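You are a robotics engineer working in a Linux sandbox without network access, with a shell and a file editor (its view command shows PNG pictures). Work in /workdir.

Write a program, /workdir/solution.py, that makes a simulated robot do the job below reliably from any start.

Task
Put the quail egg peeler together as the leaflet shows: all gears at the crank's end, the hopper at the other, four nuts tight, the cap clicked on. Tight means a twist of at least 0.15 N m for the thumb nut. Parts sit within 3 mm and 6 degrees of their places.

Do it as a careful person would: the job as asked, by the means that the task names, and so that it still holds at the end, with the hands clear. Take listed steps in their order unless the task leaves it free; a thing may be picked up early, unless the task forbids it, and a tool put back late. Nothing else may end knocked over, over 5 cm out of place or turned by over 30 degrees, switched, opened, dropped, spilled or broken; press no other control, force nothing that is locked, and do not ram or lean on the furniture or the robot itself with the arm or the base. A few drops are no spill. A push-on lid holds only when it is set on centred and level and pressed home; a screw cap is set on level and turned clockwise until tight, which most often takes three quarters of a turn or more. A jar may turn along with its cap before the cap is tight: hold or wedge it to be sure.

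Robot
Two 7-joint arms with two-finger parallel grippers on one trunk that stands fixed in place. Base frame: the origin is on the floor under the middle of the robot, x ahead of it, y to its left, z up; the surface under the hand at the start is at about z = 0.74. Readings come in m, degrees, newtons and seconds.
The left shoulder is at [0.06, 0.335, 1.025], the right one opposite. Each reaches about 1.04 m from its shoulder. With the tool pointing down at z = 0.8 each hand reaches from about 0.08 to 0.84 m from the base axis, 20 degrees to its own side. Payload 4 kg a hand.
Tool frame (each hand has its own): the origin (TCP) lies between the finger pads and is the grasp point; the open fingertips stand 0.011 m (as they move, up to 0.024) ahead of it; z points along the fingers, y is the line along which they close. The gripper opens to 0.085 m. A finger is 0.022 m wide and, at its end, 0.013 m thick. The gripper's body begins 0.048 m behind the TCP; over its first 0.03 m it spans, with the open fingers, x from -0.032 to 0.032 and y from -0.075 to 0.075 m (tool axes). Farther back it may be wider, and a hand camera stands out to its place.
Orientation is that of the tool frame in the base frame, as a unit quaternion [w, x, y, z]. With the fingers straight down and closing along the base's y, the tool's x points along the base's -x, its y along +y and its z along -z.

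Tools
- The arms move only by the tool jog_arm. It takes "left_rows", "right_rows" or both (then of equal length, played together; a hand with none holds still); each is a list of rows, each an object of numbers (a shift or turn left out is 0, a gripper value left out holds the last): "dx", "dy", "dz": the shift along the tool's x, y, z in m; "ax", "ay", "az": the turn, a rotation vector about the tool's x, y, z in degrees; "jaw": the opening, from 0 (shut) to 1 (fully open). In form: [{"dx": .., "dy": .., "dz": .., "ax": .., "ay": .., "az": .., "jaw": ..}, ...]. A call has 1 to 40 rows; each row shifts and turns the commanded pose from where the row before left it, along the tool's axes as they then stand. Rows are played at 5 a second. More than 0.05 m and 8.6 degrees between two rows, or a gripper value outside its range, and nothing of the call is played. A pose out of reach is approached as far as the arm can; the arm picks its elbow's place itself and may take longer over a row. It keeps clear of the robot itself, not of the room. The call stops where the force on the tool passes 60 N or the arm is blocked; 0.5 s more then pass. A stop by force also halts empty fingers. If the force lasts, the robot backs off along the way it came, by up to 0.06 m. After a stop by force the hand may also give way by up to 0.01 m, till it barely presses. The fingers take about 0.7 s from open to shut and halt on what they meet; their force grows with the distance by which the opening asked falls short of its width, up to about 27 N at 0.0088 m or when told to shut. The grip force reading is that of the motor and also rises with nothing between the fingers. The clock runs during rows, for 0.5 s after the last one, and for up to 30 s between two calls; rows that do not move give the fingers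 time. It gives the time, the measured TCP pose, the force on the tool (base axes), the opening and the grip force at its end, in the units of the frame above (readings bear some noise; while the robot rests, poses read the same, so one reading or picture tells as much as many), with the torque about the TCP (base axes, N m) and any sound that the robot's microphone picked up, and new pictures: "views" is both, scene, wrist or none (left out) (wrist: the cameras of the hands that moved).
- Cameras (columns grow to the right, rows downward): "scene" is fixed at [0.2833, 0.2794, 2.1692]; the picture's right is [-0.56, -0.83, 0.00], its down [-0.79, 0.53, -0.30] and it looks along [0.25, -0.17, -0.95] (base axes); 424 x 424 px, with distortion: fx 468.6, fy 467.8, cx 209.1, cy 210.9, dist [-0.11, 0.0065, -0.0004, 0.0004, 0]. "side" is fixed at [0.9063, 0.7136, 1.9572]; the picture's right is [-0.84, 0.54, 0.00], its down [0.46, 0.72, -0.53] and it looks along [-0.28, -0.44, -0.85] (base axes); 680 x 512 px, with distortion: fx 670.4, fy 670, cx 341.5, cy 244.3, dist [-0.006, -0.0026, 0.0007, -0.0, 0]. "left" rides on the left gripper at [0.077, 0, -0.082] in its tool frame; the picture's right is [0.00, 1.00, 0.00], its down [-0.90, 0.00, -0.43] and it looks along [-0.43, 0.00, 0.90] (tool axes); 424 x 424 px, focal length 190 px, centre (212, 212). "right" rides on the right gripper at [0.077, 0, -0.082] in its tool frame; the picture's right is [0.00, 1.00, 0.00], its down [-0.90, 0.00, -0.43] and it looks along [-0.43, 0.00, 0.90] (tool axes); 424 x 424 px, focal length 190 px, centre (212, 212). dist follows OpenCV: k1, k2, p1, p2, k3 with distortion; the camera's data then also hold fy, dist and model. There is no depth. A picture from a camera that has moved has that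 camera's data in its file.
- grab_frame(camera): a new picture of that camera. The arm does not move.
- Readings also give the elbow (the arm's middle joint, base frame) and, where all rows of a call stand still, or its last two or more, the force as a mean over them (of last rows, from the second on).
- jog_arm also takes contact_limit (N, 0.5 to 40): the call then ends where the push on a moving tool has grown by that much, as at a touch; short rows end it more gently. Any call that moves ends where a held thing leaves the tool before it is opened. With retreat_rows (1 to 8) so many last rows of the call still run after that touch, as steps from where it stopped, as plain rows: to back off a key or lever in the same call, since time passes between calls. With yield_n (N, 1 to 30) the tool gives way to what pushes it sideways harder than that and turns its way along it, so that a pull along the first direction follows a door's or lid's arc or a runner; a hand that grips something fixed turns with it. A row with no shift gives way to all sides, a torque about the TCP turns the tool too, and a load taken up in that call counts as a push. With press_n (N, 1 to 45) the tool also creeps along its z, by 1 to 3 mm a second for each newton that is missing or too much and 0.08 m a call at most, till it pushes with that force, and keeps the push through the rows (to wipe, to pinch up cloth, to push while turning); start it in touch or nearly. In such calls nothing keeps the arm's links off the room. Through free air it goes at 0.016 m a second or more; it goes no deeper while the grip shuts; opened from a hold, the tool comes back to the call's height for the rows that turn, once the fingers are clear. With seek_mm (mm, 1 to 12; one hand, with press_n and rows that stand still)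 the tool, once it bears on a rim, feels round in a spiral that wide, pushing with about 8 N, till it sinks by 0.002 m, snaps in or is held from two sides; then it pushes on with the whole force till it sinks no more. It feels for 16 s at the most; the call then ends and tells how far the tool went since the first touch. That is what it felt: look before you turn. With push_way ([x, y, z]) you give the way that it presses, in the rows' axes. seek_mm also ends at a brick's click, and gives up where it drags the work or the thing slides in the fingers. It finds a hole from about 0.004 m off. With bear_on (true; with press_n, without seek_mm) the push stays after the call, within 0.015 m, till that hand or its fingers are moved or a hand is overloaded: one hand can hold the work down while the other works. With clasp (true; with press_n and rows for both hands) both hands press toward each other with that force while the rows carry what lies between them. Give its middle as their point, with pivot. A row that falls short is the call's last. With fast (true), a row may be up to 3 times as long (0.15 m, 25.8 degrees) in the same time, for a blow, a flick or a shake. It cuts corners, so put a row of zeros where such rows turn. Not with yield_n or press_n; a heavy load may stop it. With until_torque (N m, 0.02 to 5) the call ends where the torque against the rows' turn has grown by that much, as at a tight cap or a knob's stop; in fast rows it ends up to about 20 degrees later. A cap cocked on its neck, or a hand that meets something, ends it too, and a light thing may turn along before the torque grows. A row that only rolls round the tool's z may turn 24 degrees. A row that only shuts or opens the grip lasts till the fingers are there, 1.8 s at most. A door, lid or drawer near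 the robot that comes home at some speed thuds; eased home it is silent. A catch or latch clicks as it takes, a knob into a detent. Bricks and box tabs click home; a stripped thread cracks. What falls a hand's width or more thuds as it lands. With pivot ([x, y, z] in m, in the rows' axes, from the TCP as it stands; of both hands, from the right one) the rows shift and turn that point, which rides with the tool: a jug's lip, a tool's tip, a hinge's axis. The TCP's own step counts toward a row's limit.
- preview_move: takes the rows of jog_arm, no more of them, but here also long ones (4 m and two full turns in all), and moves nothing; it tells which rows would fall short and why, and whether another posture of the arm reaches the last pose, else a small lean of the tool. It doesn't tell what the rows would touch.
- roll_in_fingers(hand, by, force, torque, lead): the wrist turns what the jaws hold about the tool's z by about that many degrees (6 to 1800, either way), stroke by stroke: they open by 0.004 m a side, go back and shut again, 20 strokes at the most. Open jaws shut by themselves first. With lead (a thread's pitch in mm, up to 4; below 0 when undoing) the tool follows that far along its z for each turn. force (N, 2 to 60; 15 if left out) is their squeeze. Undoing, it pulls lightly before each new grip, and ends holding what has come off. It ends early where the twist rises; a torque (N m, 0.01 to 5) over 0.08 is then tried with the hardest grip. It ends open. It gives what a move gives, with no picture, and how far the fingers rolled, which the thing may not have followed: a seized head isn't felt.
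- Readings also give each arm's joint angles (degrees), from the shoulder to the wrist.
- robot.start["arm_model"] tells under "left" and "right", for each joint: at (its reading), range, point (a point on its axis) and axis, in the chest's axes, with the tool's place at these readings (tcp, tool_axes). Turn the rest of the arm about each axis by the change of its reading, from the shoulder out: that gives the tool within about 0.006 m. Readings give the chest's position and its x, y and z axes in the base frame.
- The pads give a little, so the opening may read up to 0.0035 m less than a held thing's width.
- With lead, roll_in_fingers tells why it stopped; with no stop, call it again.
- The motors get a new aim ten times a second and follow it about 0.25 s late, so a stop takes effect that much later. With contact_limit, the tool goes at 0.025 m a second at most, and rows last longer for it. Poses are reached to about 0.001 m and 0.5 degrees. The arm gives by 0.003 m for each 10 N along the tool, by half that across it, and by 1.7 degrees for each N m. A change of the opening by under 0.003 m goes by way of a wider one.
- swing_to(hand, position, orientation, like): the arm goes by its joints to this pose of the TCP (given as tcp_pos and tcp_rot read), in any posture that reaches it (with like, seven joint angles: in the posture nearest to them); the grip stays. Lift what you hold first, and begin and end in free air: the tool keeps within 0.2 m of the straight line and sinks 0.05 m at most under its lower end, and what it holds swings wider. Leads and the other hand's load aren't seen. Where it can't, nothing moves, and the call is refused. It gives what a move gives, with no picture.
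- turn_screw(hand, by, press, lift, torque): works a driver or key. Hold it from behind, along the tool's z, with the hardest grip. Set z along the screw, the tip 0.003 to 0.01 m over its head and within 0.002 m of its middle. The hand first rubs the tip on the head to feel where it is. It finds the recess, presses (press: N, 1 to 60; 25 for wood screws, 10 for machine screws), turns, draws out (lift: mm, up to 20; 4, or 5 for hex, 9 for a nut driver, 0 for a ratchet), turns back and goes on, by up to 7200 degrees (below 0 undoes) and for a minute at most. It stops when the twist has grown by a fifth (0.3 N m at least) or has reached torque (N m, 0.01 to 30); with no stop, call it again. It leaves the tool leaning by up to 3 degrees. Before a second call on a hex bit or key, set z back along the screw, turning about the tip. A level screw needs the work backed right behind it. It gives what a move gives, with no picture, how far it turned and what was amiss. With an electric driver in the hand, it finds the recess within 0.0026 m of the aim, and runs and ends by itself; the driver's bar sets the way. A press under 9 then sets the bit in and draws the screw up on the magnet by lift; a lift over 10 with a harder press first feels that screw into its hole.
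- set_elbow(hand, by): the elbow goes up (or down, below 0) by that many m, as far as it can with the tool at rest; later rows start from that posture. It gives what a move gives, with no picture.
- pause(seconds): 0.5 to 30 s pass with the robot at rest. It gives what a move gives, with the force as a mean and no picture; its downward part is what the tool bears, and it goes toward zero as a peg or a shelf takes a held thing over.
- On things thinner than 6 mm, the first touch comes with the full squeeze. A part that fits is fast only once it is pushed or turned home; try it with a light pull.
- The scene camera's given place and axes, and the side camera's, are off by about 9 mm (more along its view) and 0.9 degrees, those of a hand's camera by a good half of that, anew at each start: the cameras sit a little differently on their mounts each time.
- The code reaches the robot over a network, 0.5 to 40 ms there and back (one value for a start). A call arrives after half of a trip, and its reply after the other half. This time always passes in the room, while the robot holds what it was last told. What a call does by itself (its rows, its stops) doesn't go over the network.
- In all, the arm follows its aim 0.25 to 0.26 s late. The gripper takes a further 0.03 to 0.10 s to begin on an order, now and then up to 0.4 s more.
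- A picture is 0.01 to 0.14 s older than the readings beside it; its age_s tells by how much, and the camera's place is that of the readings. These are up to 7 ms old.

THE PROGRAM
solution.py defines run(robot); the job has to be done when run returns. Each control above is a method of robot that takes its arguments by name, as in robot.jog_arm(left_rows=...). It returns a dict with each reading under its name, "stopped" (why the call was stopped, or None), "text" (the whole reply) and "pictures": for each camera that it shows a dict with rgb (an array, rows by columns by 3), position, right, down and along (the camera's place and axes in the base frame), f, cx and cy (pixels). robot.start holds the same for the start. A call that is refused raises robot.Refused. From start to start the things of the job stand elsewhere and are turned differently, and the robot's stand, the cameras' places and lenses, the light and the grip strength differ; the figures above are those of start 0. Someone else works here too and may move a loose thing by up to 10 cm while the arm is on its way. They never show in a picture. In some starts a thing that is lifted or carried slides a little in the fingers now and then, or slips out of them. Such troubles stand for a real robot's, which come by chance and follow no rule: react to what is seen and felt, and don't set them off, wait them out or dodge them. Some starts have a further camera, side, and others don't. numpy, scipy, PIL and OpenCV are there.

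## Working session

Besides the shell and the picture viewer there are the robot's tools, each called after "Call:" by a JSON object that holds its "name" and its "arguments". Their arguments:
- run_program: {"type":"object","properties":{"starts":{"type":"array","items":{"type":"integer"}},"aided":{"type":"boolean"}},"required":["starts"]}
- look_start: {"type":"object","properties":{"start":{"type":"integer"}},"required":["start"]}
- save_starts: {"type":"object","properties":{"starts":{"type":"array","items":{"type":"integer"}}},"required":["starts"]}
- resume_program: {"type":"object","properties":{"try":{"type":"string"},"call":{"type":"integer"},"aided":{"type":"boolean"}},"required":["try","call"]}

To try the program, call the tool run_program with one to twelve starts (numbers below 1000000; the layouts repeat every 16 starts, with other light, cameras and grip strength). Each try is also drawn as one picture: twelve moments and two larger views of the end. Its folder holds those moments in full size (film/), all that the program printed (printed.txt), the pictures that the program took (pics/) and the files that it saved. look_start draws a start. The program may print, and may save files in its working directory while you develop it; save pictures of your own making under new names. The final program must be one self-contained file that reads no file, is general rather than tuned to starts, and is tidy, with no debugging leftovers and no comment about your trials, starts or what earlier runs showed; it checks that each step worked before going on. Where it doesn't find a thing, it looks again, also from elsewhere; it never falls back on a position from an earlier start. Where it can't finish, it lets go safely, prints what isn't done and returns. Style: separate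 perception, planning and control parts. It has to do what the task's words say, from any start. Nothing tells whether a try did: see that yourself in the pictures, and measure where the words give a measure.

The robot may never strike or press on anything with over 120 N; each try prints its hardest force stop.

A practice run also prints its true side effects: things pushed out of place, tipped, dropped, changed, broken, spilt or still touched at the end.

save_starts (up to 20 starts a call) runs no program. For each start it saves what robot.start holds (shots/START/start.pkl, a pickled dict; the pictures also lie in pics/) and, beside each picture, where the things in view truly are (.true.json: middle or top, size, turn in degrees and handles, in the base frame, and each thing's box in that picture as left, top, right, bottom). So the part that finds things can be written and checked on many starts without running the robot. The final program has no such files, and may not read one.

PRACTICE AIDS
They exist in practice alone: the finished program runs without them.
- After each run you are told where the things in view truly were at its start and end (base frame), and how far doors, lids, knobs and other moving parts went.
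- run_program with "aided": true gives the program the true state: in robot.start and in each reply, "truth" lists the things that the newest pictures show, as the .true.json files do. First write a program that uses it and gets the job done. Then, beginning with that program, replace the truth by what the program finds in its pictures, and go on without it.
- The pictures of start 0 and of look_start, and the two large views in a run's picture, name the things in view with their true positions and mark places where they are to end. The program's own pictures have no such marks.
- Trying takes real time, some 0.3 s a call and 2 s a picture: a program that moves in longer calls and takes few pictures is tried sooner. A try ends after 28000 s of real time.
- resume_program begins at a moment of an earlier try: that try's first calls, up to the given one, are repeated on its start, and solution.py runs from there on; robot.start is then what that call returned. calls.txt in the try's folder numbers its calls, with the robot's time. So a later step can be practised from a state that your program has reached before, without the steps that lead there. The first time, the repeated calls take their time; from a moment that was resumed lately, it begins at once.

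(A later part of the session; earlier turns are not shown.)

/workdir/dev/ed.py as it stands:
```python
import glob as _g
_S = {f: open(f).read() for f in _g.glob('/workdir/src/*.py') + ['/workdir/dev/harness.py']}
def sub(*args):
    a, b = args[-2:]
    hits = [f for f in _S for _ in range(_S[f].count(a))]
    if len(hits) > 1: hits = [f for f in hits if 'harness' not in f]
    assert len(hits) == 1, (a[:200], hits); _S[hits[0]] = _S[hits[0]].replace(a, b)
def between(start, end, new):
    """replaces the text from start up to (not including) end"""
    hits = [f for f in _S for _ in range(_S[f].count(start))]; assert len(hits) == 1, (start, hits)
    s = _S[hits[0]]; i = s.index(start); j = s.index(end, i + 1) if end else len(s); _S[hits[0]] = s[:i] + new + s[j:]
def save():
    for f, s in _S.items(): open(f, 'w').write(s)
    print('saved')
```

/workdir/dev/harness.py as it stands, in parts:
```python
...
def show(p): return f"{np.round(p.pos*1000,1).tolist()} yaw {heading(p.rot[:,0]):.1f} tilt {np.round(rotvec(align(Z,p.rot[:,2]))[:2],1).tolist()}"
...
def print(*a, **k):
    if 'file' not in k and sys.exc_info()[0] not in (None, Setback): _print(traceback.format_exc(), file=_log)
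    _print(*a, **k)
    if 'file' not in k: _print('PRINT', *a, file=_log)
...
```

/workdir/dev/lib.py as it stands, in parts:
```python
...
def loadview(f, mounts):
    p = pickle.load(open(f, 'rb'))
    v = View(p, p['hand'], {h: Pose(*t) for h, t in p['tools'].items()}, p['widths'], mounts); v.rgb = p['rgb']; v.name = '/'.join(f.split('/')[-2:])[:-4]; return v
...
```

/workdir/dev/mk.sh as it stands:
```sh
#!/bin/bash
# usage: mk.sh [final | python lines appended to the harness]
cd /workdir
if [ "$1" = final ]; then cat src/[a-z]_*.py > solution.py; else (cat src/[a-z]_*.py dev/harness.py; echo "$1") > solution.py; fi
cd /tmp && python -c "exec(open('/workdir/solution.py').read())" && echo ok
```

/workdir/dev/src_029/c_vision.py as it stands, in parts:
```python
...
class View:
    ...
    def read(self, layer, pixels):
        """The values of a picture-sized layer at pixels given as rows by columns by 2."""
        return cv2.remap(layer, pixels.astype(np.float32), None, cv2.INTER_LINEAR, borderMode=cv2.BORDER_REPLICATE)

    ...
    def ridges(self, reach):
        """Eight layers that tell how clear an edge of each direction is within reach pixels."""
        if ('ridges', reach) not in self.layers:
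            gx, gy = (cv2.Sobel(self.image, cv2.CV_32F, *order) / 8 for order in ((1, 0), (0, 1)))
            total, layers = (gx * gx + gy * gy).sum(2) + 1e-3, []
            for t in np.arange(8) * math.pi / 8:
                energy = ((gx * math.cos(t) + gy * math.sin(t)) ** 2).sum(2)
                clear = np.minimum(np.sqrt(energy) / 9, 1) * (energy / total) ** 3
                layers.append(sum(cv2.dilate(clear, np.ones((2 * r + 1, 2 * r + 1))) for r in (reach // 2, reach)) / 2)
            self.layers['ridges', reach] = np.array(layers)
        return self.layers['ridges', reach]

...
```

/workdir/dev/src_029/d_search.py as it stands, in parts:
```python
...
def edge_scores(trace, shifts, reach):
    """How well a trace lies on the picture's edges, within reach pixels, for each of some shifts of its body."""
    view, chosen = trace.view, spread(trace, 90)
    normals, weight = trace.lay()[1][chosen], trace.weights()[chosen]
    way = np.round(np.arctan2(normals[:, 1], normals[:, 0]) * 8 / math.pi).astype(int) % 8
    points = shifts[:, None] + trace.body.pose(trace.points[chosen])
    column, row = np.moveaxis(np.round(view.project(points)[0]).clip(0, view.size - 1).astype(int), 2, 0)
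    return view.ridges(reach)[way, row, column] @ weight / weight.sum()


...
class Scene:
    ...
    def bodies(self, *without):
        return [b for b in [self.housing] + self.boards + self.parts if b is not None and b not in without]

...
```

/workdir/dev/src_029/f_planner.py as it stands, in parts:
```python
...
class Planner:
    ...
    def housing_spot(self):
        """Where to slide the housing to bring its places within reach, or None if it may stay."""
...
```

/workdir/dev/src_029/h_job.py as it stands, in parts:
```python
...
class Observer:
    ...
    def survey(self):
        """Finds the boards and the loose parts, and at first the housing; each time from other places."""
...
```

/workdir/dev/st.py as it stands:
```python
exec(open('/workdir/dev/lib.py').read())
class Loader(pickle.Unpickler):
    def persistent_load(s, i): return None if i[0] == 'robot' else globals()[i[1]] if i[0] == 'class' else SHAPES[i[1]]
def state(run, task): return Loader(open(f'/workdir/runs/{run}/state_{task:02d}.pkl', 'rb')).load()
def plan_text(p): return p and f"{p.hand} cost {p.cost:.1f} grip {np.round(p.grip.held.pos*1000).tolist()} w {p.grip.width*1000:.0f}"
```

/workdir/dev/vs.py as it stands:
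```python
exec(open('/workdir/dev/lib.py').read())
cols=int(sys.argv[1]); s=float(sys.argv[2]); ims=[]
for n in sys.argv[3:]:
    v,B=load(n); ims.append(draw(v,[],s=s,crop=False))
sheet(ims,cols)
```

```bash
cd /workdir; export OMP_NUM_THREADS=1; cat > dev/t52.py <<'EOF'
import resource
def rss(t): print(t, resource.getrusage(resource.RUSAGE_SELF).ru_maxrss//1024,'MB',flush=True)
rss('start')
exec(open('/workdir/dev/st.py').read())
rss('loaded')
run=sys.argv[1]; J=state(run,0); files=iter(sorted(glob.glob(f'/workdir/runs/{run}/v*.pkl'))); V=[]
def inspect(hand,target,distance,stances=((-90,0),(90,0))):
    v=[loadview(next(files),J.rig.mounts) for _ in stances]; V.extend(v); rss('inspect'); return v
J.observer.inspect=inspect; J.observer.follow_up=lambda *a: None
t0=time.time(); J.observer.survey(); rss('survey')
print('layers MB',sum(l.nbytes for v in V for l in v.layers.values())>>20, 'ridges', sum(l.nbytes for v in V for k,l in v.layers.items() if k[0]=='ridges')>>20,{l.dtype for v in V for l in v.layers.values()},V[0].image.dtype)
for b in J.scene.bodies(): print(b.kind,show(b.pose))
print(time.time()-t0); J.planner.housing_spot(); rss('spot')
EOF
python dev/t52.py 028_start1202; sed -n 60,104p src/c_vision.py; grep -n 'lru_cache' -A1 src/*.py
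```

```text
start 10 MB
loaded 104 MB
inspect 111 MB
inspect 115 MB
inspect 119 MB
inspect 121 MB
inspect 217 MB
inspect 217 MB
inspect 217 MB
inspect 217 MB
survey 422 MB
layers MB 240 ridges 170 {dtype('float32'), dtype('uint8')} float32
housing [620.53, 142.19, 739.58] yaw 27.01 tilt [0.08, -0.09]
board [627.03, -136.57, 740.0] yaw -0.27 tilt [0.0, -0.0]
board [624.91, 432.31, 740.0] yaw -0.19 tilt [-0.0, 0.0]
basket [583.15, 475.74, 748.0] yaw 89.93 tilt [-0.0, 0.0]
roller [624.69, -136.7, 766.0] yaw -90.22 tilt [0.0, -0.0]
roller [670.83, -136.99, 766.0] yaw -90.44 tilt [0.0, -0.0]
hood [724.8, 475.25, 748.0] yaw -90.13 tilt [-0.0, 0.0]
plate [771.96, -199.63, 748.0] yaw 89.76 tilt [0.0, -0.0]
plate [772.61, -75.69, 748.0] yaw 89.78 tilt [0.0, -0.0]
worm [716.81, -137.58, 766.0] yaw -90.01 tilt [0.0, -0.0]
bar [579.06, -136.57, 756.0] yaw 89.70 tilt [0.0, 0.0]
bar [535.05, -136.37, 756.0] yaw 89.70 tilt [0.0, 0.0]
hopper [739.63, 344.29, 748.0] yaw -0.03 tilt [-0.0, -0.0]
gear [642.51, 330.75, 748.0] yaw 4.75 tilt [0.0, 0.0]
crank [474.14, 521.06, 748.0] yaw -83.99 tilt [0.0, 0.0]
nut [482.25, -153.9, 748.0] yaw -0.18 tilt [0.0, 0.0]
nut [446.17, -4.55, 740.0] yaw 0.07 tilt [0.0, 0.0]
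nut [487.56, -105.96, 748.0] yaw -1.35 tilt [0.0, 0.0]
nut [472.93, -231.63, 748.0] yaw -0.07 tilt [0.0, 0.0]
cap [560.67, 340.94, 748.0] yaw -3.86 tilt [0.0, 0.0]
70.16261434555054
spot 422 MB

    @property
    def camera(self):
        return self.given @ self.mounts[self.hand]

    def project(self, points):
        """Pixels and depths of points of the base frame."""
        camera = self.camera
        local = (points - camera.pos) @ camera.rot
        depth = np.maximum(local[..., 2], 1e-3)
        return local[..., :2] / depth[..., None] * self.focal + self.centre, depth

    def rays(self, pixels):
        flat = (np.asarray(pixels, float) - self.centre) / self.focal
        return unit(np.concatenate([flat, np.ones(flat.shape[:-1] + (1,))], -1) @ self.camera.rot.T)

    def sees(self, points, bodies):
        """Which points lie in the picture with neither a body nor a gripper before them."""
        pixels, depth = self.project(points)
        seen = (depth > 0.02) & (pixels > 3).all(1) & (pixels < self.size - 4).all(1)
        if not seen.any():
            return seen
        eye, middle = self.camera.pos, points[seen].mean(0)
        things = [(b.shape, b.place(self.tools)) for b in bodies]
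        if self.gripper_cover()[tuple(pixels[seen].astype(int).T // 8)].any():
            things += self.grippers
        gaps = passes(middle, eye, np.array([pose(shape.middle) for shape, pose in things]).reshape(-1, 3))
        for (shape, pose), gap in zip(things, gaps - norm(points[seen] - middle).max()):
            if gap < shape.radius:
                seen[seen] = ~shape.blocks((points[seen] - pose.pos) @ pose.rot, (eye - pose.pos) @ pose.rot)
        return seen

    def gripper_cover(self):
        """A coarse map, by columns and rows, of where the grippers may show."""
        if 'grippers' not in self.layers:
            grid = np.mgrid[4:self.size[0] + 4:8, 4:self.size[1] + 4:8]
            eye = self.camera.pos
            far = eye + self.rays(grid.reshape(2, -1).T)
            covered = sum(shape.blocks(pose.inv()(far), pose.inv()(eye)) for shape, pose in self.grippers)
            self.layers['grippers'] = cv2.dilate(np.uint8(covered.reshape(grid.shape[1:])), np.ones((7, 7)))
        return self.layers['grippers']

    def read(self, layer, pixels):
        """The values of a picture-sized layer at pixels given as rows by columns by 2."""
        return cv2.remap(layer, pixels.astype(np.float32), None, cv2.INTER_LINEAR, borderMode=cv2.BORDER_REPLICATE)
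src/b_shapes.py:146:@functools.lru_cache(maxsize=None)
src/b_shapes.py-147-def gripper_shape(opening, margin=0, camera=False):
--
src/f_planner.py:200:        at_pick = functools.lru_cache(None)(lambda k: self._room(place, grips[k]))
src/f_planner.py-201-        best, budget = Plan(math.inf, None, None, None), 200
```

```bash
cd /workdir; export OMP_NUM_THREADS=1; grep -n 'ridges(' src/*.py; cat > /tmp/e.py <<'EOF'
exec(open('/workdir/dev/ed.py').read())
sub("how clear an edge of each direction is within reach pixels.", "how clear an edge of each direction is within reach pixels, from 0 to 255.")
sub("self.layers['ridges', reach] = np.array(layers)", "self.layers['ridges', reach] = np.uint8(np.array(layers) * 255 + 0.5)")
sub("[way, row, column] @ weight / weight.sum()", "[way, row, column] @ weight / weight.sum() / 255")
save()
EOF
python /tmp/e.py; python dev/t52.py 028_start1202 | tail -24; dev/mk.sh; cp src/* dev/src_029/; awk 'length>120' src/*.py | wc -l
```

```text
src/c_vision.py:121:    def ridges(self, reach):
src/d_search.py:168:    return view.ridges(reach)[way, row, column] @ weight / weight.sum()
saved
survey 291 MB
layers MB 112 ridges 42 {dtype('float32'), dtype('uint8')} float32
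housing [620.53, 142.19, 739.58] yaw 27.01 tilt [0.08, -0.09]
board [627.03, -136.57, 740.0] yaw -0.27 tilt [0.0, -0.0]
board [624.91, 432.31, 740.0] yaw -0.19 tilt [-0.0, 0.0]
basket [583.15, 475.74, 748.0] yaw 89.93 tilt [-0.0, 0.0]
roller [624.69, -136.7, 766.0] yaw -90.22 tilt [0.0, -0.0]
roller [670.83, -136.99, 766.0] yaw -90.44 tilt [0.0, -0.0]
hood [724.8, 475.25, 748.0] yaw -90.13 tilt [-0.0, 0.0]
plate [771.96, -199.63, 748.0] yaw 89.76 tilt [0.0, -0.0]
plate [772.61, -75.69, 748.0] yaw 89.78 tilt [0.0, -0.0]
worm [716.81, -137.58, 766.0] yaw -90.01 tilt [0.0, -0.0]
bar [579.06, -136.57, 756.0] yaw 89.70 tilt [0.0, 0.0]
bar [535.05, -136.37, 756.0] yaw 89.70 tilt [0.0, 0.0]
hopper [739.63, 344.29, 748.0] yaw -0.03 tilt [-0.0, -0.0]
gear [642.51, 330.75, 748.0] yaw 4.75 tilt [0.0, 0.0]
crank [474.14, 521.06, 748.0] yaw -83.99 tilt [0.0, 0.0]
nut [482.25, -153.9, 748.0] yaw -0.18 tilt [0.0, 0.0]
nut [446.17, -4.55, 740.0] yaw 0.07 tilt [0.0, 0.0]
nut [487.56, -105.96, 748.0] yaw -1.35 tilt [0.0, 0.0]
nut [472.93, -231.63, 748.0] yaw -0.07 tilt [0.0, 0.0]
cap [560.67, 340.94, 748.0] yaw -3.86 tilt [0.0, 0.0]
74.27730107307434
spot 292 MB
ok
0
```

Call:
{"name": "run_program", "arguments": {"starts": [1227,1228,1229,1230,1231,1232,1233,1234,1235,1236], "aided": false}}

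```text
start 1227: the program ran to its end; ended at 1434 s after 501 calls; force stops 0; side effects: none; picture: runs/030_start1227/film.png
truly, at the start (base frame, m): peeler housing middle [0.587, 0.127, 0.806], turned 158.0 degrees; shell basket middle [0.583, 0.476, 0.765], turned -90.0 degrees; bearing plate middle [0.77, -0.081, 0.781], turned -90.0 degrees; clamp bar middle [0.533, -0.143, 0.76], turned -90.0 degrees; bearing plate middle [0.77, -0.205, 0.781], turned -90.0 degrees; clamp bar middle [0.577, -0.143, 0.76], turned -90.0 degrees; rubber roller middle [0.623, -0.146, 0.766], turned -90.0 degrees; rubber roller middle [0.669, -0.146, 0.766], turned -90.0 degrees; feed worm middle [0.715, -0.146, 0.766], turned -90.0 degrees; peeler hood middle [0.725, 0.476, 0.782], turned -90.0 degrees; egg hopper middle [0.74, 0.345, 0.771], turned -90.0 degrees; crown gear middle [0.615, 0.33, 0.772], turned -162.0 degrees; crank middle [0.456, 0.485, 0.767], turned -179.0 degrees; thumb nut middle [0.451, -0.065, 0.749], turned -29.0 degrees; thumb nut middle [0.451, -0.129, 0.75], turned 140.0 degrees; thumb nut middle [0.485, -0.173, 0.755], turned -90.0 degrees
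truly, at the end (base frame, m): peeler housing middle [0.546, 0.11, 0.806], turned 159.0 degrees; shell basket middle [0.56, 0.104, 0.767], turned 159.0 degrees; bearing plate middle [0.481, 0.135, 0.783], turned -111.0 degrees; clamp bar middle [0.638, 0.074, 0.82], turned -111.0 degrees; bearing plate middle [0.638, 0.074, 0.783], turned -111.0 degrees; clamp bar middle [0.48, 0.136, 0.82], turned 68.0 degrees; rubber roller middle [0.545, 0.081, 0.798], turned 159.0 degrees; rubber roller middle [0.565, 0.131, 0.798], turned 159.0 degrees; feed worm middle [0.556, 0.106, 0.806], turned 159.0 degrees; peeler hood middle [0.56, 0.105, 0.822], turned 159.0 degrees; egg hopper middle [0.599, 0.09, 0.863], turned -111.0 degrees; crown gear middle [0.444, 0.149, 0.824], turned 166.0 degrees; crank middle [0.42, 0.159, 0.867], turned 159.0 degrees; thumb nut middle [0.505, 0.199, 0.831], turned -103.0 degrees; thumb nut middle [0.663, 0.137, 0.831], turned 6.0 degrees; thumb nut middle [0.456, 0.072, 0.832], turned 148.0 degrees
The peeler is put together.

start 1228: the program ran to its end; ended at 1236 s after 458 calls; force stops 0; side effects: none; picture: runs/030_start1228/film.png
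truly, at the start (base frame, m): peeler housing middle [0.509, 0.108, 0.806], turned -5.0 degrees; shell basket middle [0.527, 0.432, 0.765], turned -87.0 degrees; bearing plate middle [0.722, -0.135, 0.781], turned -89.0 degrees; clamp bar middle [0.487, -0.202, 0.76], turned -89.0 degrees; bearing plate middle [0.725, -0.259, 0.781], turned -89.0 degrees; clamp bar middle [0.531, -0.201, 0.76], turned -89.0 degrees; rubber roller middle [0.576, -0.203, 0.766], turned -89.0 degrees; rubber roller middle [0.622, -0.202, 0.766], turned -89.0 degrees; feed worm middle [0.668, -0.201, 0.766], turned -89.0 degrees; peeler hood middle [0.669, 0.439, 0.782], turned -87.0 degrees; egg hopper middle [0.686, 0.285, 0.771], turned 156.0 degrees; crown gear middle [0.579, 0.315, 0.772], turned 105.0 degrees; crank middle [0.431, 0.43, 0.767], turned -87.0 degrees; thumb nut middle [0.412, -0.062, 0.747], turned -1.0 degrees; thumb nut middle [0.382, -0.151, 0.747], turned -161.0 degrees; thumb nut middle [0.391, -0.197, 0.747], turned 87.0 degrees
truly, at the end (base frame, m): peeler housing middle [0.509, 0.108, 0.806], turned -5.0 degrees; shell basket middle [0.494, 0.109, 0.767], turned -5.0 degrees; bearing plate middle [0.578, 0.102, 0.783], turned -95.0 degrees; clamp bar middle [0.579, 0.102, 0.82], turned -95.0 degrees; bearing plate middle [0.409, 0.117, 0.783], turned -95.0 degrees; clamp bar middle [0.409, 0.118, 0.82], turned 85.0 degrees; rubber roller middle [0.501, 0.136, 0.798], turned -5.0 degrees; rubber roller middle [0.496, 0.082, 0.798], turned -5.0 degrees; feed worm middle [0.498, 0.11, 0.806], turned -5.0 degrees; peeler hood middle [0.497, 0.109, 0.822], turned -5.0 degrees; egg hopper middle [0.457, 0.112, 0.863], turned 131.0 degrees; crown gear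 middle [0.617, 0.098, 0.824], turned 84.0 degrees; crank middle [0.642, 0.096, 0.867], turned -5.0 degrees; thumb nut middle [0.415, 0.185, 0.831], turned 19.0 degrees; thumb nut middle [0.584, 0.169, 0.832], turned 155.0 degrees; thumb nut middle [0.572, 0.034, 0.831], turned 29.0 degrees
While fitting the nut: the fingers met something before they were round the nut.
Not seen in place: hopper

start 1229: the program ran to its end; ended at 1424 s after 482 calls; force stops 0; side effects: none; picture: runs/030_start1229/film.png
truly, at the start (base frame, m): peeler housing middle [0.647, 0.041, 0.806], turned 10.0 degrees; shell basket middle [0.633, 0.376, 0.765], turned -90.0 degrees; bearing plate middle [0.82, -0.181, 0.781], turned -90.0 degrees; clamp bar middle [0.583, -0.243, 0.76], turned -90.0 degrees; bearing plate middle [0.82, -0.305, 0.781], turned -90.0 degrees; clamp bar middle [0.627, -0.243, 0.76], turned -90.0 degrees; rubber roller middle [0.673, -0.246, 0.766], turned -90.0 degrees; rubber roller middle [0.719, -0.246, 0.766], turned -90.0 degrees; feed worm middle [0.765, -0.246, 0.766], turned -90.0 degrees; peeler hood middle [0.775, 0.376, 0.782], turned -90.0 degrees; egg hopper middle [0.818, 0.226, 0.771], turned -173.0 degrees; crown gear middle [0.646, 0.255, 0.772], turned -11.0 degrees; crank middle [0.489, 0.377, 0.759], turned -100.0 degrees; thumb nut middle [0.584, -0.091, 0.747], turned -115.0 degrees; thumb nut middle [0.489, -0.215, 0.747], turned 171.0 degrees; thumb nut middle [0.488, -0.303, 0.747], turned 14.0 degrees
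truly, at the end (base frame, m): peeler housing middle [0.606, 0.006, 0.806], turned 9.0 degrees; shell basket middle [0.591, 0.003, 0.767], turned -171.0 degrees; bearing plate middle [0.675, 0.017, 0.783], turned -81.0 degrees; clamp bar middle [0.675, 0.016, 0.82], turned -81.0 degrees; bearing plate middle [0.507, -0.011, 0.783], turned -80.0 degrees; clamp bar middle [0.507, -0.01, 0.82], turned -81.0 degrees; rubber roller middle [0.592, -0.025, 0.798], turned -171.0 degrees; rubber roller middle [0.582, 0.029, 0.798], turned -171.0 degrees; feed worm middle [0.587, 0.002, 0.806], turned -171.0 degrees; peeler hood middle [0.591, 0.004, 0.822], turned -171.0 degrees; egg hopper middle [0.568, 0.332, 0.771], turned 168.0 degrees; crown gear middle [0.646, 0.255, 0.772], turned -11.0 degrees; crank middle [0.489, 0.377, 0.759], turned -100.0 degrees; thumb nut middle [0.664, 0.084, 0.831], turned -172.0 degrees; thumb nut middle [0.496, 0.056, 0.831], turned 118.0 degrees; thumb nut middle [0.518, -0.078, 0.832], turned -71.0 degrees
While fitting the hopper: the housing is not seen.
While fitting the hopper: the housing is not seen.
While fitting the hopper: the housing is not seen.
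While fitting the hopper: the housing is not seen.
While fitting the hopper: the housing is not seen.
While fitting the hopper: the housing is not seen.
While fitting the hopper: the housing is not seen.
While fitting the hopper: the housing is not seen.
Not done: fitting the hopper, fitting the gear, fitting the crank, fitting the cap, checking the peeler

start 1230: the program ran to its end; ended at 1190 s after 462 calls; force stops 0; side effects: none; picture: runs/030_start1230/film.png
truly, at the start (base frame, m): peeler housing middle [0.569, 0.129, 0.806], turned -161.0 degrees; shell basket middle [0.583, 0.476, 0.765], turned -90.0 degrees; bearing plate middle [0.781, -0.078, 0.781], turned -91.0 degrees; clamp bar middle [0.543, -0.136, 0.76], turned -91.0 degrees; bearing plate middle [0.779, -0.202, 0.781], turned -91.0 degrees; clamp bar middle [0.587, -0.137, 0.76], turned -91.0 degrees; rubber roller middle [0.633, -0.14, 0.766], turned -91.0 degrees; rubber roller middle [0.679, -0.141, 0.766], turned -91.0 degrees; feed worm middle [0.725, -0.142, 0.766], turned -91.0 degrees; peeler hood middle [0.725, 0.476, 0.782], turned -90.0 degrees; egg hopper middle [0.74, 0.345, 0.771], turned -90.0 degrees; crown gear middle [0.598, 0.362, 0.772], turned -3.0 degrees; crank middle [0.487, 0.478, 0.767], turned -90.0 degrees; thumb nut middle [0.437, -0.062, 0.747], turned -7.0 degrees; thumb nut middle [0.434, -0.126, 0.747], turned -74.0 degrees; thumb nut middle [0.449, -0.179, 0.747], turned -85.0 degrees
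truly, at the end (base frame, m): peeler housing middle [0.531, 0.1, 0.806], turned -161.0 degrees; shell basket middle [0.546, 0.104, 0.767], turned -162.0 degrees; bearing plate middle [0.626, 0.131, 0.783], turned -71.0 degrees; clamp bar middle [0.627, 0.132, 0.82], turned -72.0 degrees; bearing plate middle [0.465, 0.078, 0.783], turned -71.0 degrees; clamp bar middle [0.464, 0.077, 0.82], turned -71.0 degrees; rubber roller middle [0.55, 0.078, 0.798], turned -162.0 degrees; rubber roller middle [0.533, 0.129, 0.798], turned -162.0 degrees; feed worm middle [0.542, 0.103, 0.806], turned -162.0 degrees; peeler hood middle [0.545, 0.103, 0.822], turned -161.0 degrees; egg hopper middle [0.583, 0.117, 0.863], turned -118.0 degrees; crown gear middle [0.428, 0.064, 0.824], turned -35.0 degrees; crank middle [0.404, 0.057, 0.867], turned -162.0 degrees; thumb nut middle [0.648, 0.068, 0.831], turned 11.0 degrees; thumb nut middle [0.443, 0.142, 0.831], turned -126.0 degrees; thumb nut middle [0.604, 0.196, 0.831], turned -99.0 degrees
The peeler is put together.

start 1231: the program ran to its end; ended at 1485 s after 529 calls; force stops 0; side effects: none; picture: runs/030_start1231/film.png
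truly, at the start (base frame, m): peeler housing middle [0.579, 0.029, 0.806], turned 2.0 degrees; shell basket middle [0.537, 0.378, 0.765], turned -93.0 degrees; bearing plate middle [0.723, -0.15, 0.781], turned -88.0 degrees; clamp bar middle [0.487, -0.218, 0.76], turned -88.0 degrees; bearing plate middle [0.726, -0.274, 0.781], turned -88.0 degrees; clamp bar middle [0.531, -0.217, 0.76], turned -88.0 degrees; rubber roller middle [0.577, -0.219, 0.766], turned -88.0 degrees; rubber roller middle [0.623, -0.217, 0.766], turned -88.0 degrees; feed worm middle [0.669, -0.216, 0.766], turned -88.0 degrees; peeler hood middle [0.678, 0.371, 0.782], turned -93.0 degrees; egg hopper middle [0.686, 0.239, 0.771], turned -93.0 degrees; crown gear middle [0.552, 0.253, 0.772], turned -26.0 degrees; crank middle [0.427, 0.358, 0.767], turned -144.0 degrees; thumb nut middle [0.387, -0.117, 0.747], turned -179.0 degrees; thumb nut middle [0.431, -0.169, 0.755], turned 18.0 degrees; thumb nut middle [0.403, -0.229, 0.748], turned 146.0 degrees
truly, at the end (base frame, m): peeler housing middle [0.546, 0.048, 0.806], turned 2.0 degrees; shell basket middle [0.533, 0.047, 0.767], turned -178.0 degrees; bearing plate middle [0.617, 0.05, 0.783], turned -88.0 degrees; clamp bar middle [0.617, 0.051, 0.82], turned -88.0 degrees; bearing plate middle [0.446, 0.044, 0.783], turned -88.0 degrees; clamp bar middle [0.447, 0.044, 0.82], turned -88.0 degrees; rubber roller middle [0.536, 0.075, 0.798], turned 2.0 degrees; rubber roller middle [0.537, 0.02, 0.798], turned 2.0 degrees; feed worm middle [0.536, 0.048, 0.806], turned 2.0 degrees; peeler hood middle [0.531, 0.047, 0.822], turned 2.0 degrees; egg hopper middle [0.491, 0.045, 0.863], turned -119.0 degrees; crown gear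 middle [0.655, 0.052, 0.824], turned -38.0 degrees; crank middle [0.681, 0.052, 0.867], turned 1.0 degrees; thumb nut middle [0.614, 0.118, 0.831], turned -152.0 degrees; thumb nut middle [0.619, -0.018, 0.831], turned 47.0 degrees; thumb nut middle [0.444, 0.112, 0.831], turned 178.0 degrees
While fitting the roller: the roller has left the fingers.
While fitting the nut: the nut has left the fingers.
The peeler is put together.

start 1232: the program ran to its end; ended at 2679 s after 577 calls; force stops 0; side effects: none; picture: runs/030_start1232/film.png
truly, at the start (base frame, m): peeler housing middle [0.623, 0.045, 0.806], turned -112.0 degrees; shell basket middle [0.583, 0.376, 0.765], turned -90.0 degrees; bearing plate middle [0.778, -0.189, 0.781], turned -89.0 degrees; clamp bar middle [0.542, -0.256, 0.76], turned -89.0 degrees; bearing plate middle [0.781, -0.313, 0.781], turned -89.0 degrees; clamp bar middle [0.586, -0.255, 0.76], turned -89.0 degrees; rubber roller middle [0.632, -0.257, 0.766], turned -89.0 degrees; rubber roller middle [0.678, -0.256, 0.766], turned -89.0 degrees; feed worm middle [0.724, -0.255, 0.766], turned -89.0 degrees; peeler hood middle [0.725, 0.376, 0.782], turned -90.0 degrees; egg hopper middle [0.74, 0.245, 0.771], turned -90.0 degrees; crown gear middle [0.64, 0.245, 0.772], turned -90.0 degrees; crank middle [0.462, 0.405, 0.767], turned -45.0 degrees; thumb nut middle [0.454, -0.09, 0.747], turned 12.0 degrees; thumb nut middle [0.474, -0.246, 0.755], turned -160.0 degrees; thumb nut middle [0.495, -0.287, 0.755], turned -89.0 degrees
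truly, at the end (base frame, m): peeler housing middle [0.565, 0.012, 0.806], turned -112.0 degrees; shell basket middle [0.571, 0.025, 0.767], turned -112.0 degrees; bearing plate middle [0.539, -0.053, 0.783], turned -22.0 degrees; clamp bar middle [0.539, -0.256, 0.76], turned -89.0 degrees; bearing plate middle [0.602, 0.105, 0.783], turned -22.0 degrees; clamp bar middle [0.583, -0.255, 0.76], turned -89.0 degrees; rubber roller middle [0.544, 0.032, 0.798], turned -112.0 degrees; rubber roller middle [0.594, 0.012, 0.798], turned -112.0 degrees; feed worm middle [0.569, 0.021, 0.806], turned -112.0 degrees; peeler hood middle [0.725, 0.376, 0.782], turned -90.0 degrees; egg hopper middle [0.74, 0.245, 0.771], turned -90.0 degrees; crown gear middle [0.64, 0.245, 0.772], turned -90.0 degrees; crank middle [0.462, 0.405, 0.767], turned -45.0 degrees; thumb nut middle [0.454, -0.09, 0.747], turned 12.0 degrees; thumb nut middle [0.471, -0.246, 0.755], turned -160.0 degrees; thumb nut middle [0.491, -0.287, 0.755], turned -89.0 degrees
While fitting the worm: the worm does not sit in its place.
While fitting the worm: the fingers met something before they were round the worm.
While fitting the worm: no worm is seen.
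While fitting the worm: no worm is seen.
While fitting the worm: no worm is seen.
While fitting the worm: no worm is seen.
While fitting the worm: no worm is seen.
While fitting the worm: no worm is seen.
Not done: fitting the worm, fitting the bar, fitting the nut, running a nut down, tightening a nut, fitting the hood, fitting the hopper, fitting the gear, fitting the crank, fitting the cap, checking the peeler

start 1233: the program ran to its end; ended at 1372 s after 512 calls; force stops 0; side effects: none; picture: runs/030_start1233/film.png
truly, at the start (base frame, m): peeler housing middle [0.611, -0.006, 0.806], turned 88.0 degrees; shell basket middle [0.531, 0.296, 0.765], turned -76.0 degrees; bearing plate middle [0.717, -0.22, 0.781], turned -88.0 degrees; clamp bar middle [0.482, -0.288, 0.76], turned -88.0 degrees; bearing plate middle [0.72, -0.344, 0.781], turned -88.0 degrees; clamp bar middle [0.526, -0.287, 0.76], turned -88.0 degrees; rubber roller middle [0.571, -0.289, 0.766], turned -88.0 degrees; rubber roller middle [0.617, -0.288, 0.766], turned -88.0 degrees; feed worm middle [0.663, -0.286, 0.766], turned -88.0 degrees; peeler hood middle [0.675, 0.323, 0.782], turned -93.0 degrees; egg hopper middle [0.684, 0.191, 0.771], turned -93.0 degrees; crown gear middle [0.573, 0.166, 0.772], turned -2.0 degrees; crank middle [0.41, 0.366, 0.767], turned -14.0 degrees; thumb nut middle [0.434, -0.219, 0.755], turned 137.0 degrees; thumb nut middle [0.433, -0.26, 0.755], turned -88.0 degrees; thumb nut middle [0.41, -0.31, 0.755], turned 65.0 degrees
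truly, at the end (base frame, m): peeler housing middle [0.544, -0.023, 0.806], turned 86.0 degrees; shell basket middle [0.543, -0.037, 0.767], turned -94.0 degrees; bearing plate middle [0.537, -0.123, 0.783], turned 176.0 degrees; clamp bar middle [0.537, -0.122, 0.82], turned 176.0 degrees; bearing plate middle [0.548, 0.047, 0.783], turned -4.0 degrees; clamp bar middle [0.549, 0.047, 0.82], turned -4.0 degrees; rubber roller middle [0.57, -0.037, 0.798], turned 86.0 degrees; rubber roller middle [0.516, -0.031, 0.798], turned 86.0 degrees; feed worm middle [0.544, -0.033, 0.806], turned 86.0 degrees; peeler hood middle [0.542, -0.039, 0.822], turned 86.0 degrees; egg hopper middle [0.538, -0.078, 0.863], turned -128.0 degrees; crown gear middle [0.551, 0.085, 0.824], turned -5.0 degrees; crank middle [0.552, 0.111, 0.867], turned 87.0 degrees; thumb nut middle [0.605, -0.127, 0.831], turned 53.0 degrees; thumb nut middle [0.48, 0.051, 0.832], turned -154.0 degrees; thumb nut middle [0.616, 0.042, 0.831], turned 27.0 degrees
While fitting the nut: the fingers met something before they were round the nut.
While fitting the nut: the fingers met something before they were round the nut.
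The peeler is put together.

start 1234: the program ran to its end; ended at 1205 s after 465 calls; force stops 0; side effects: none; picture: runs/030_start1234/film.png
truly, at the start (base frame, m): peeler housing middle [0.634, 0.149, 0.806], turned 27.0 degrees; shell basket middle [0.583, 0.476, 0.765], turned -90.0 degrees; bearing plate middle [0.773, -0.077, 0.781], turned -90.0 degrees; clamp bar middle [0.535, -0.137, 0.76], turned -90.0 degrees; bearing plate middle [0.771, -0.201, 0.781], turned -90.0 degrees; clamp bar middle [0.579, -0.137, 0.76], turned -90.0 degrees; rubber roller middle [0.624, -0.141, 0.766], turned -90.0 degrees; rubber roller middle [0.67, -0.141, 0.766], turned -90.0 degrees; feed worm middle [0.716, -0.141, 0.766], turned -90.0 degrees; peeler hood middle [0.725, 0.476, 0.782], turned -90.0 degrees; egg hopper middle [0.74, 0.345, 0.771], turned -90.0 degrees; crown gear middle [0.643, 0.331, 0.772], turned 101.0 degrees; crank middle [0.476, 0.496, 0.767], turned -84.0 degrees; thumb nut middle [0.446, -0.005, 0.747], turned -128.0 degrees; thumb nut middle [0.487, -0.106, 0.755], turned -90.0 degrees; thumb nut middle [0.482, -0.154, 0.755], turned -101.0 degrees
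truly, at the end (base frame, m): peeler housing middle [0.573, 0.125, 0.806], turned 27.0 degrees; shell basket middle [0.559, 0.117, 0.767], turned -153.0 degrees; bearing plate middle [0.635, 0.158, 0.783], turned -63.0 degrees; clamp bar middle [0.485, 0.079, 0.82], turned -63.0 degrees; bearing plate middle [0.484, 0.079, 0.783], turned -63.0 degrees; clamp bar middle [0.635, 0.157, 0.82], turned -63.0 degrees; rubber roller middle [0.577, 0.097, 0.798], turned 27.0 degrees; rubber roller middle [0.552, 0.145, 0.798], turned 27.0 degrees; feed worm middle [0.564, 0.121, 0.806], turned 27.0 degrees; peeler hood middle [0.56, 0.118, 0.822], turned 27.0 degrees; egg hopper middle [0.525, 0.099, 0.863], turned -124.0 degrees; crown gear middle [0.67, 0.175, 0.824], turned 81.0 degrees; crank middle [0.692, 0.187, 0.867], turned 27.0 degrees; thumb nut middle [0.453, 0.139, 0.831], turned -108.0 degrees; thumb nut middle [0.515, 0.019, 0.831], turned -169.0 degrees; thumb nut middle [0.666, 0.097, 0.831], turned -148.0 degrees
The peeler is put together.

start 1235: the program ran to its end; ended at 1477 s after 529 calls; force stops 0; side effects: none; picture: runs/030_start1235/film.png
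truly, at the start (base frame, m): peeler housing middle [0.597, 0.089, 0.806], turned -90.0 degrees; shell basket middle [0.525, 0.422, 0.765], turned -88.0 degrees; bearing plate middle [0.72, -0.131, 0.781], turned -90.0 degrees; clamp bar middle [0.483, -0.193, 0.76], turned -90.0 degrees; bearing plate middle [0.72, -0.255, 0.781], turned -90.0 degrees; clamp bar middle [0.527, -0.193, 0.76], turned -90.0 degrees; rubber roller middle [0.573, -0.196, 0.766], turned -90.0 degrees; rubber roller middle [0.619, -0.196, 0.766], turned -90.0 degrees; feed worm middle [0.665, -0.196, 0.766], turned -90.0 degrees; peeler hood middle [0.663, 0.443, 0.782], turned 85.0 degrees; egg hopper middle [0.686, 0.296, 0.771], turned -88.0 degrees; crown gear middle [0.608, 0.266, 0.772], turned -24.0 degrees; crank middle [0.421, 0.37, 0.767], turned -37.0 degrees; thumb nut middle [0.423, -0.019, 0.747], turned -145.0 degrees; thumb nut middle [0.387, -0.149, 0.747], turned 35.0 degrees; thumb nut middle [0.413, -0.202, 0.755], turned 6.0 degrees
truly, at the end (base frame, m): peeler housing middle [0.463, 0.106, 0.806], turned -91.0 degrees; shell basket middle [0.464, 0.121, 0.767], turned -91.0 degrees; bearing plate middle [0.462, 0.036, 0.783], turned -1.0 degrees; clamp bar middle [0.462, 0.035, 0.82], turned 179.0 degrees; bearing plate middle [0.464, 0.206, 0.783], turned -1.0 degrees; clamp bar middle [0.464, 0.205, 0.82], turned -1.0 degrees; rubber roller middle [0.436, 0.119, 0.798], turned -91.0 degrees; rubber roller middle [0.491, 0.115, 0.798], turned -91.0 degrees; feed worm middle [0.463, 0.116, 0.806], turned -91.0 degrees; peeler hood middle [0.463, 0.121, 0.822], turned -91.0 degrees; egg hopper middle [0.463, 0.16, 0.863], turned -101.0 degrees; crown gear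 middle [0.462, -0.003, 0.824], turned -45.0 degrees; crank middle [0.461, -0.029, 0.867], turned -91.0 degrees; thumb nut middle [0.532, 0.205, 0.831], turned -97.0 degrees; thumb nut middle [0.396, 0.206, 0.831], turned -166.0 degrees; thumb nut middle [0.53, 0.035, 0.832], turned -71.0 degrees
While fitting the nut: the nut has left the fingers.
While fitting the nut: the arm was stopped on its way (stopped in row 2 (right hand): the held thing left the tool; the commanded pose is now the measured one).
While fitting the nut: the fingers met something before they were round the nut.
The peeler is put together.

start 1236: the program ran to its end; ended at 1930 s after 427 calls; force stops 0; side effects: none; picture: runs/030_start1236/film.png
truly, at the start (base frame, m): peeler housing middle [0.68, 0.041, 0.806], turned -76.0 degrees; shell basket middle [0.598, 0.378, 0.765], turned -92.0 degrees; bearing plate middle [0.77, -0.181, 0.781], turned -90.0 degrees; clamp bar middle [0.533, -0.243, 0.76], turned -90.0 degrees; bearing plate middle [0.77, -0.305, 0.781], turned -90.0 degrees; clamp bar middle [0.577, -0.243, 0.76], turned -90.0 degrees; rubber roller middle [0.623, -0.246, 0.766], turned -90.0 degrees; rubber roller middle [0.669, -0.246, 0.766], turned -90.0 degrees; feed worm middle [0.715, -0.246, 0.766], turned -90.0 degrees; peeler hood middle [0.74, 0.374, 0.782], turned -92.0 degrees; egg hopper middle [0.751, 0.243, 0.771], turned -92.0 degrees; crown gear middle [0.651, 0.246, 0.772], turned -92.0 degrees; crank middle [0.487, 0.34, 0.767], turned -64.0 degrees; thumb nut middle [0.455, -0.049, 0.747], turned -19.0 degrees; thumb nut middle [0.462, -0.207, 0.755], turned -33.0 degrees; thumb nut middle [0.444, -0.291, 0.747],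 turned -55.0 degrees
truly, at the end (base frame, m): peeler housing middle [0.59, 0.03, 0.806], turned -77.0 degrees; shell basket middle [0.587, 0.045, 0.767], turned -78.0 degrees; bearing plate middle [0.605, -0.037, 0.783], turned 13.0 degrees; clamp bar middle [0.533, -0.243, 0.76], turned -90.0 degrees; bearing plate middle [0.748, -0.306, 0.77], turned -90.0 degrees; clamp bar middle [0.577, -0.243, 0.76], turned -90.0 degrees; rubber roller middle [0.623, -0.246, 0.766], turned -90.0 degrees; rubber roller middle [0.669, -0.246, 0.766], turned -90.0 degrees; feed worm middle [0.715, -0.246, 0.766], turned -90.0 degrees; peeler hood middle [0.74, 0.374, 0.782], turned -92.0 degrees; egg hopper middle [0.751, 0.243, 0.771], turned -92.0 degrees; crown gear middle [0.651, 0.246, 0.772], turned -92.0 degrees; crank middle [0.487, 0.34, 0.767], turned -64.0 degrees; thumb nut middle [0.455, -0.049, 0.747], turned -19.0 degrees; thumb nut middle [0.462, -0.207, 0.755], turned -33.0 degrees; thumb nut middle [0.444, -0.291, 0.747], turned -55.0 degrees
While fitting the plate: the plate has left the fingers.
While fitting the plate: there is no way to take the plate to its place.
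While fitting the plate: there is no way to take the plate to its place.
While fitting the plate: there is no way to take the plate to its place.
While fitting the plate: there is no way to take the plate to its place.
While fitting the plate: there is no way to take the plate to its place.
While fitting the plate: there is no way to take the plate to its place.
While fitting the plate: there is no way to take the plate to its place.
Not done: fitting the plate, fitting the roller, fitting the worm, fitting the bar, fitting the nut, running a nut down, tightening a nut, fitting the hood, fitting the hopper, fitting the gear, fitting the crank, fitting the cap, checking the peeler
```

```bash
cd /workdir; export OMP_NUM_THREADS=1; grep -n -A4 'search housing' runs/030_start1229/log.txt | cut -c1-120; grep 'calibrate\|watch_housing\|pull' runs/030_start1229/log.txt | cut -c1-170 | head -12; echo; grep -h -A2 'search housing' runs/0{28,30}_*/log.txt | grep '^     ' | awk '{printf "%s/%s  ", $1, $6} NR%2==0{print ""}'; grep -h calibrate runs/0{28,30}_*/log.txt | sed -E 's/.*\] (\[[^]]*\]) mount.*/\1/' | paste - - - -; python dev/vs.py 4 0.93 030_start1229/v00{1,2,3,4,5,6,7,8}; sed -n 1,145p src/b_shapes.py | sed -n '/def housing_shape/,/def basket_shape/p'
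```

```text
14:  search housing 37s
15-     0.62 [637.0, 35.7, 735.0] yaw -170.3 tilt [-0.5, 0.4] 
16-     0.36 [643.2, 19.2, 743.0] yaw 20.6 tilt [2.3, -0.4] 
17-   [12] t=41.6 11 r [611.9, 43.2, 942.1] w=85.1 F=[-0.8, 0.6, -1.0] Tz=0.0 j=[40, 47, -7, 58, 28, 68, 104] 
18-   [13] picture v005 lag 0.7
  calibrate right [631.3, 38.4, 740.0] yaw -170.0 tilt [-0.1, 0.1] [0.76, 0.83, 0.85, 0.8] mount [-2.1  2.   9.2] [ 0.24 -0.49  0.17] 27s
  calibrate left [631.5, 37.2, 739.7] yaw -170.0 tilt [-0.2, 0.1] [0.77, 0.83, 0.83, 0.79] mount [ 2.9 -0.8 -7.7] [-0.48  0.57  0.01] 30s
  pull [591.5, 5.2, 739.7] yaw -170.0 tilt [-0.2, 0.1] right cost 4.7 grip [50.0, 56.0, 52.0] tilt 0 skew 0 1s
  watch_housing True [  0.88 414.2 ] [631.5, 38.4, 739.9] yaw -169.9 tilt [-0.2, 0.1]  0s
  watch_housing True [8.3000e-01 1.2798e+03] [590.8, 3.5, 740.0] yaw -170.4 tilt [-0.0, 0.0]  0s
  watch_housing True [  0.73 217.  ] [591.1, 2.0, 740.0] yaw -170.4 tilt [-0.0, 0.0]  0s
  watch_housing True [  0.75 439.6 ] [591.1, 2.2, 740.1] yaw -170.4 tilt [-0.0, 0.0]  1s
  watch_housing True [  0.84 371.6 ] [591.0, 2.1, 739.8] yaw -170.4 tilt [-0.0, 0.0]  0s
  watch_housing True [  0.78 467.4 ] [591.1, 3.3, 739.6] yaw -170.2 tilt [0.0, 0.0]  0s
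  watch_housing True [7.400e-01 8.012e+02] [591.3, 3.3, 739.4] yaw -170.2 tilt [0.0, 0.0]  1s
  watch_housing True [  0.74 486.4 ] [591.3, 3.2, 739.5] yaw -170.2 tilt [0.0, 0.0]  0s
  watch_housing True [  0.76 359.  ] [590.6, 2.7, 739.6] yaw -170.6 tilt [0.0, 0.0]  0s

0.76/88.3  0.39/96.1  
0.57/27.0  0.30/8.0  
0.66/-90.4  0.30/108.3  
0.63/-76.2  0.33/-88.0  
0.63/-80.4  0.26/-104.7  
0.61/179.7  0.31/158.4  
0.60/-82.6  0.27/-64.8  
0.66/147.6  0.16/-17.6  
0.65/-172.4  0.60/-98.2  
0.36/-114.3  0.68/158.6  
0.35/-41.4  0.63/-4.9  
0.11/87.6  0.62/-170.3  
0.36/20.6  0.66/-161.8  
0.28/-179.9  0.73/2.1  
0.25/150.8  0.77/-112.7  
0.32/69.0  0.64/87.4  
0.33/-86.0  0.59/27.8  
0.65/-91.3  0.32/101.4  
0.72/-75.9  0.37/-91.7  
[0.86, 0.9, 0.88, 0.89]	[0.85, 0.88, 0.86, 0.88]	[0.88, 0.92, 0.89, 0.89]	[0.88, 0.9, 0.9, 0.87]
[0.87, 0.92, 0.9, 0.89]	[0.86, 0.92, 0.91, 0.9]	[0.84, 0.82, 0.8, 0.8]	[0.87, 0.89, 0.88, 0.86]
[0.86, 0.89, 0.86, 0.88]	[0.82, 0.86, 0.82, 0.85]	[0.84, 0.89, 0.87, 0.86]	[0.83, 0.87, 0.87, 0.84]
[0.82, 0.86, 0.86, 0.84]	[0.88, 0.89, 0.9, 0.89]	[0.87, 0.93, 0.91, 0.91]	[0.85, 0.88, 0.86, 0.85]
[0.82, 0.83, 0.85, 0.83]	[0.81, 0.86, 0.87, 0.84]	[0.87, 0.91, 0.91, 0.9]	[0.86, 0.92, 0.92, 0.92]
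[0.84, 0.9, 0.89, 0.86]	[0.88, 0.9, 0.9, 0.87]	[0.86, 0.88, 0.87, 0.82]	[0.88, 0.91, 0.92, 0.9]
[0.76, 0.83, 0.85, 0.8]	[0.77, 0.83, 0.83, 0.79]	[0.85, 0.89, 0.9, 0.86]	[0.86, 0.9, 0.91, 0.88]
[0.85, 0.9, 0.91, 0.86]	[0.81, 0.86, 0.85, 0.79]	[0.88, 0.93, 0.92, 0.9]	[0.9, 0.93, 0.92, 0.9]
[0.88, 0.91, 0.91, 0.9]	[0.88, 0.89, 0.89, 0.9]	[0.85, 0.89, 0.89, 0.86]	[0.88, 0.89, 0.91, 0.85]
[0.89, 0.91, 0.91, 0.91]	[0.87, 0.91, 0.92, 0.92]	[0.87, 0.87, 0.84, 0.85]	[0.87, 0.88, 0.86, 0.88]
def housing_shape():
    s = Shape()
    s.box((-110, 110), (-56, 56), (7, FLOOR), GREEN)
    for sx in SIGNS:
        s.box((-110, 110), (52 * sx, 55.8 * sx), (FLOOR, RIM), GREEN)
        s.box((106 * sx, 110 * sx), (-52, 52), (FLOOR, RIM), GREEN)
        s.box((-70, 70), (57.3 * sx, 61 * sx), (40, 54.5), GREEN)
        for sy in SIGNS:
            for rib in (76.5, 93.5):
                s.box(((rib - 2) * sx, (rib + 2) * sx), (46.2 * sy, 52 * sy), (FLOOR, RIM), GREEN)
            s.box((74 * sx, 96 * sx), (56 * sy, 78 * sy), (3.6, RIM), GREEN, bevel=3)
            s.round(12.9, (0, 3.6), BLACK, (STUD_X * sx, STUD_Y * sy, 0), rims=(True, False))
            s.round(2.85, (RIM, STUD_TOP), STEEL, (STUD_X * sx, STUD_Y * sy, 0), rims=(False, True), bevel=1.8)
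    s.box((110, 140), (-18, 18), (4, POST_FOOT), GREEN, bevel=3.5)
    s.round(3.9, (POST_FOOT, POST_TOP), STEEL, (POST_X, 0, 0), rims=(False, True), bevel=2.2)
    return s.finish()


def basket_shape():
```

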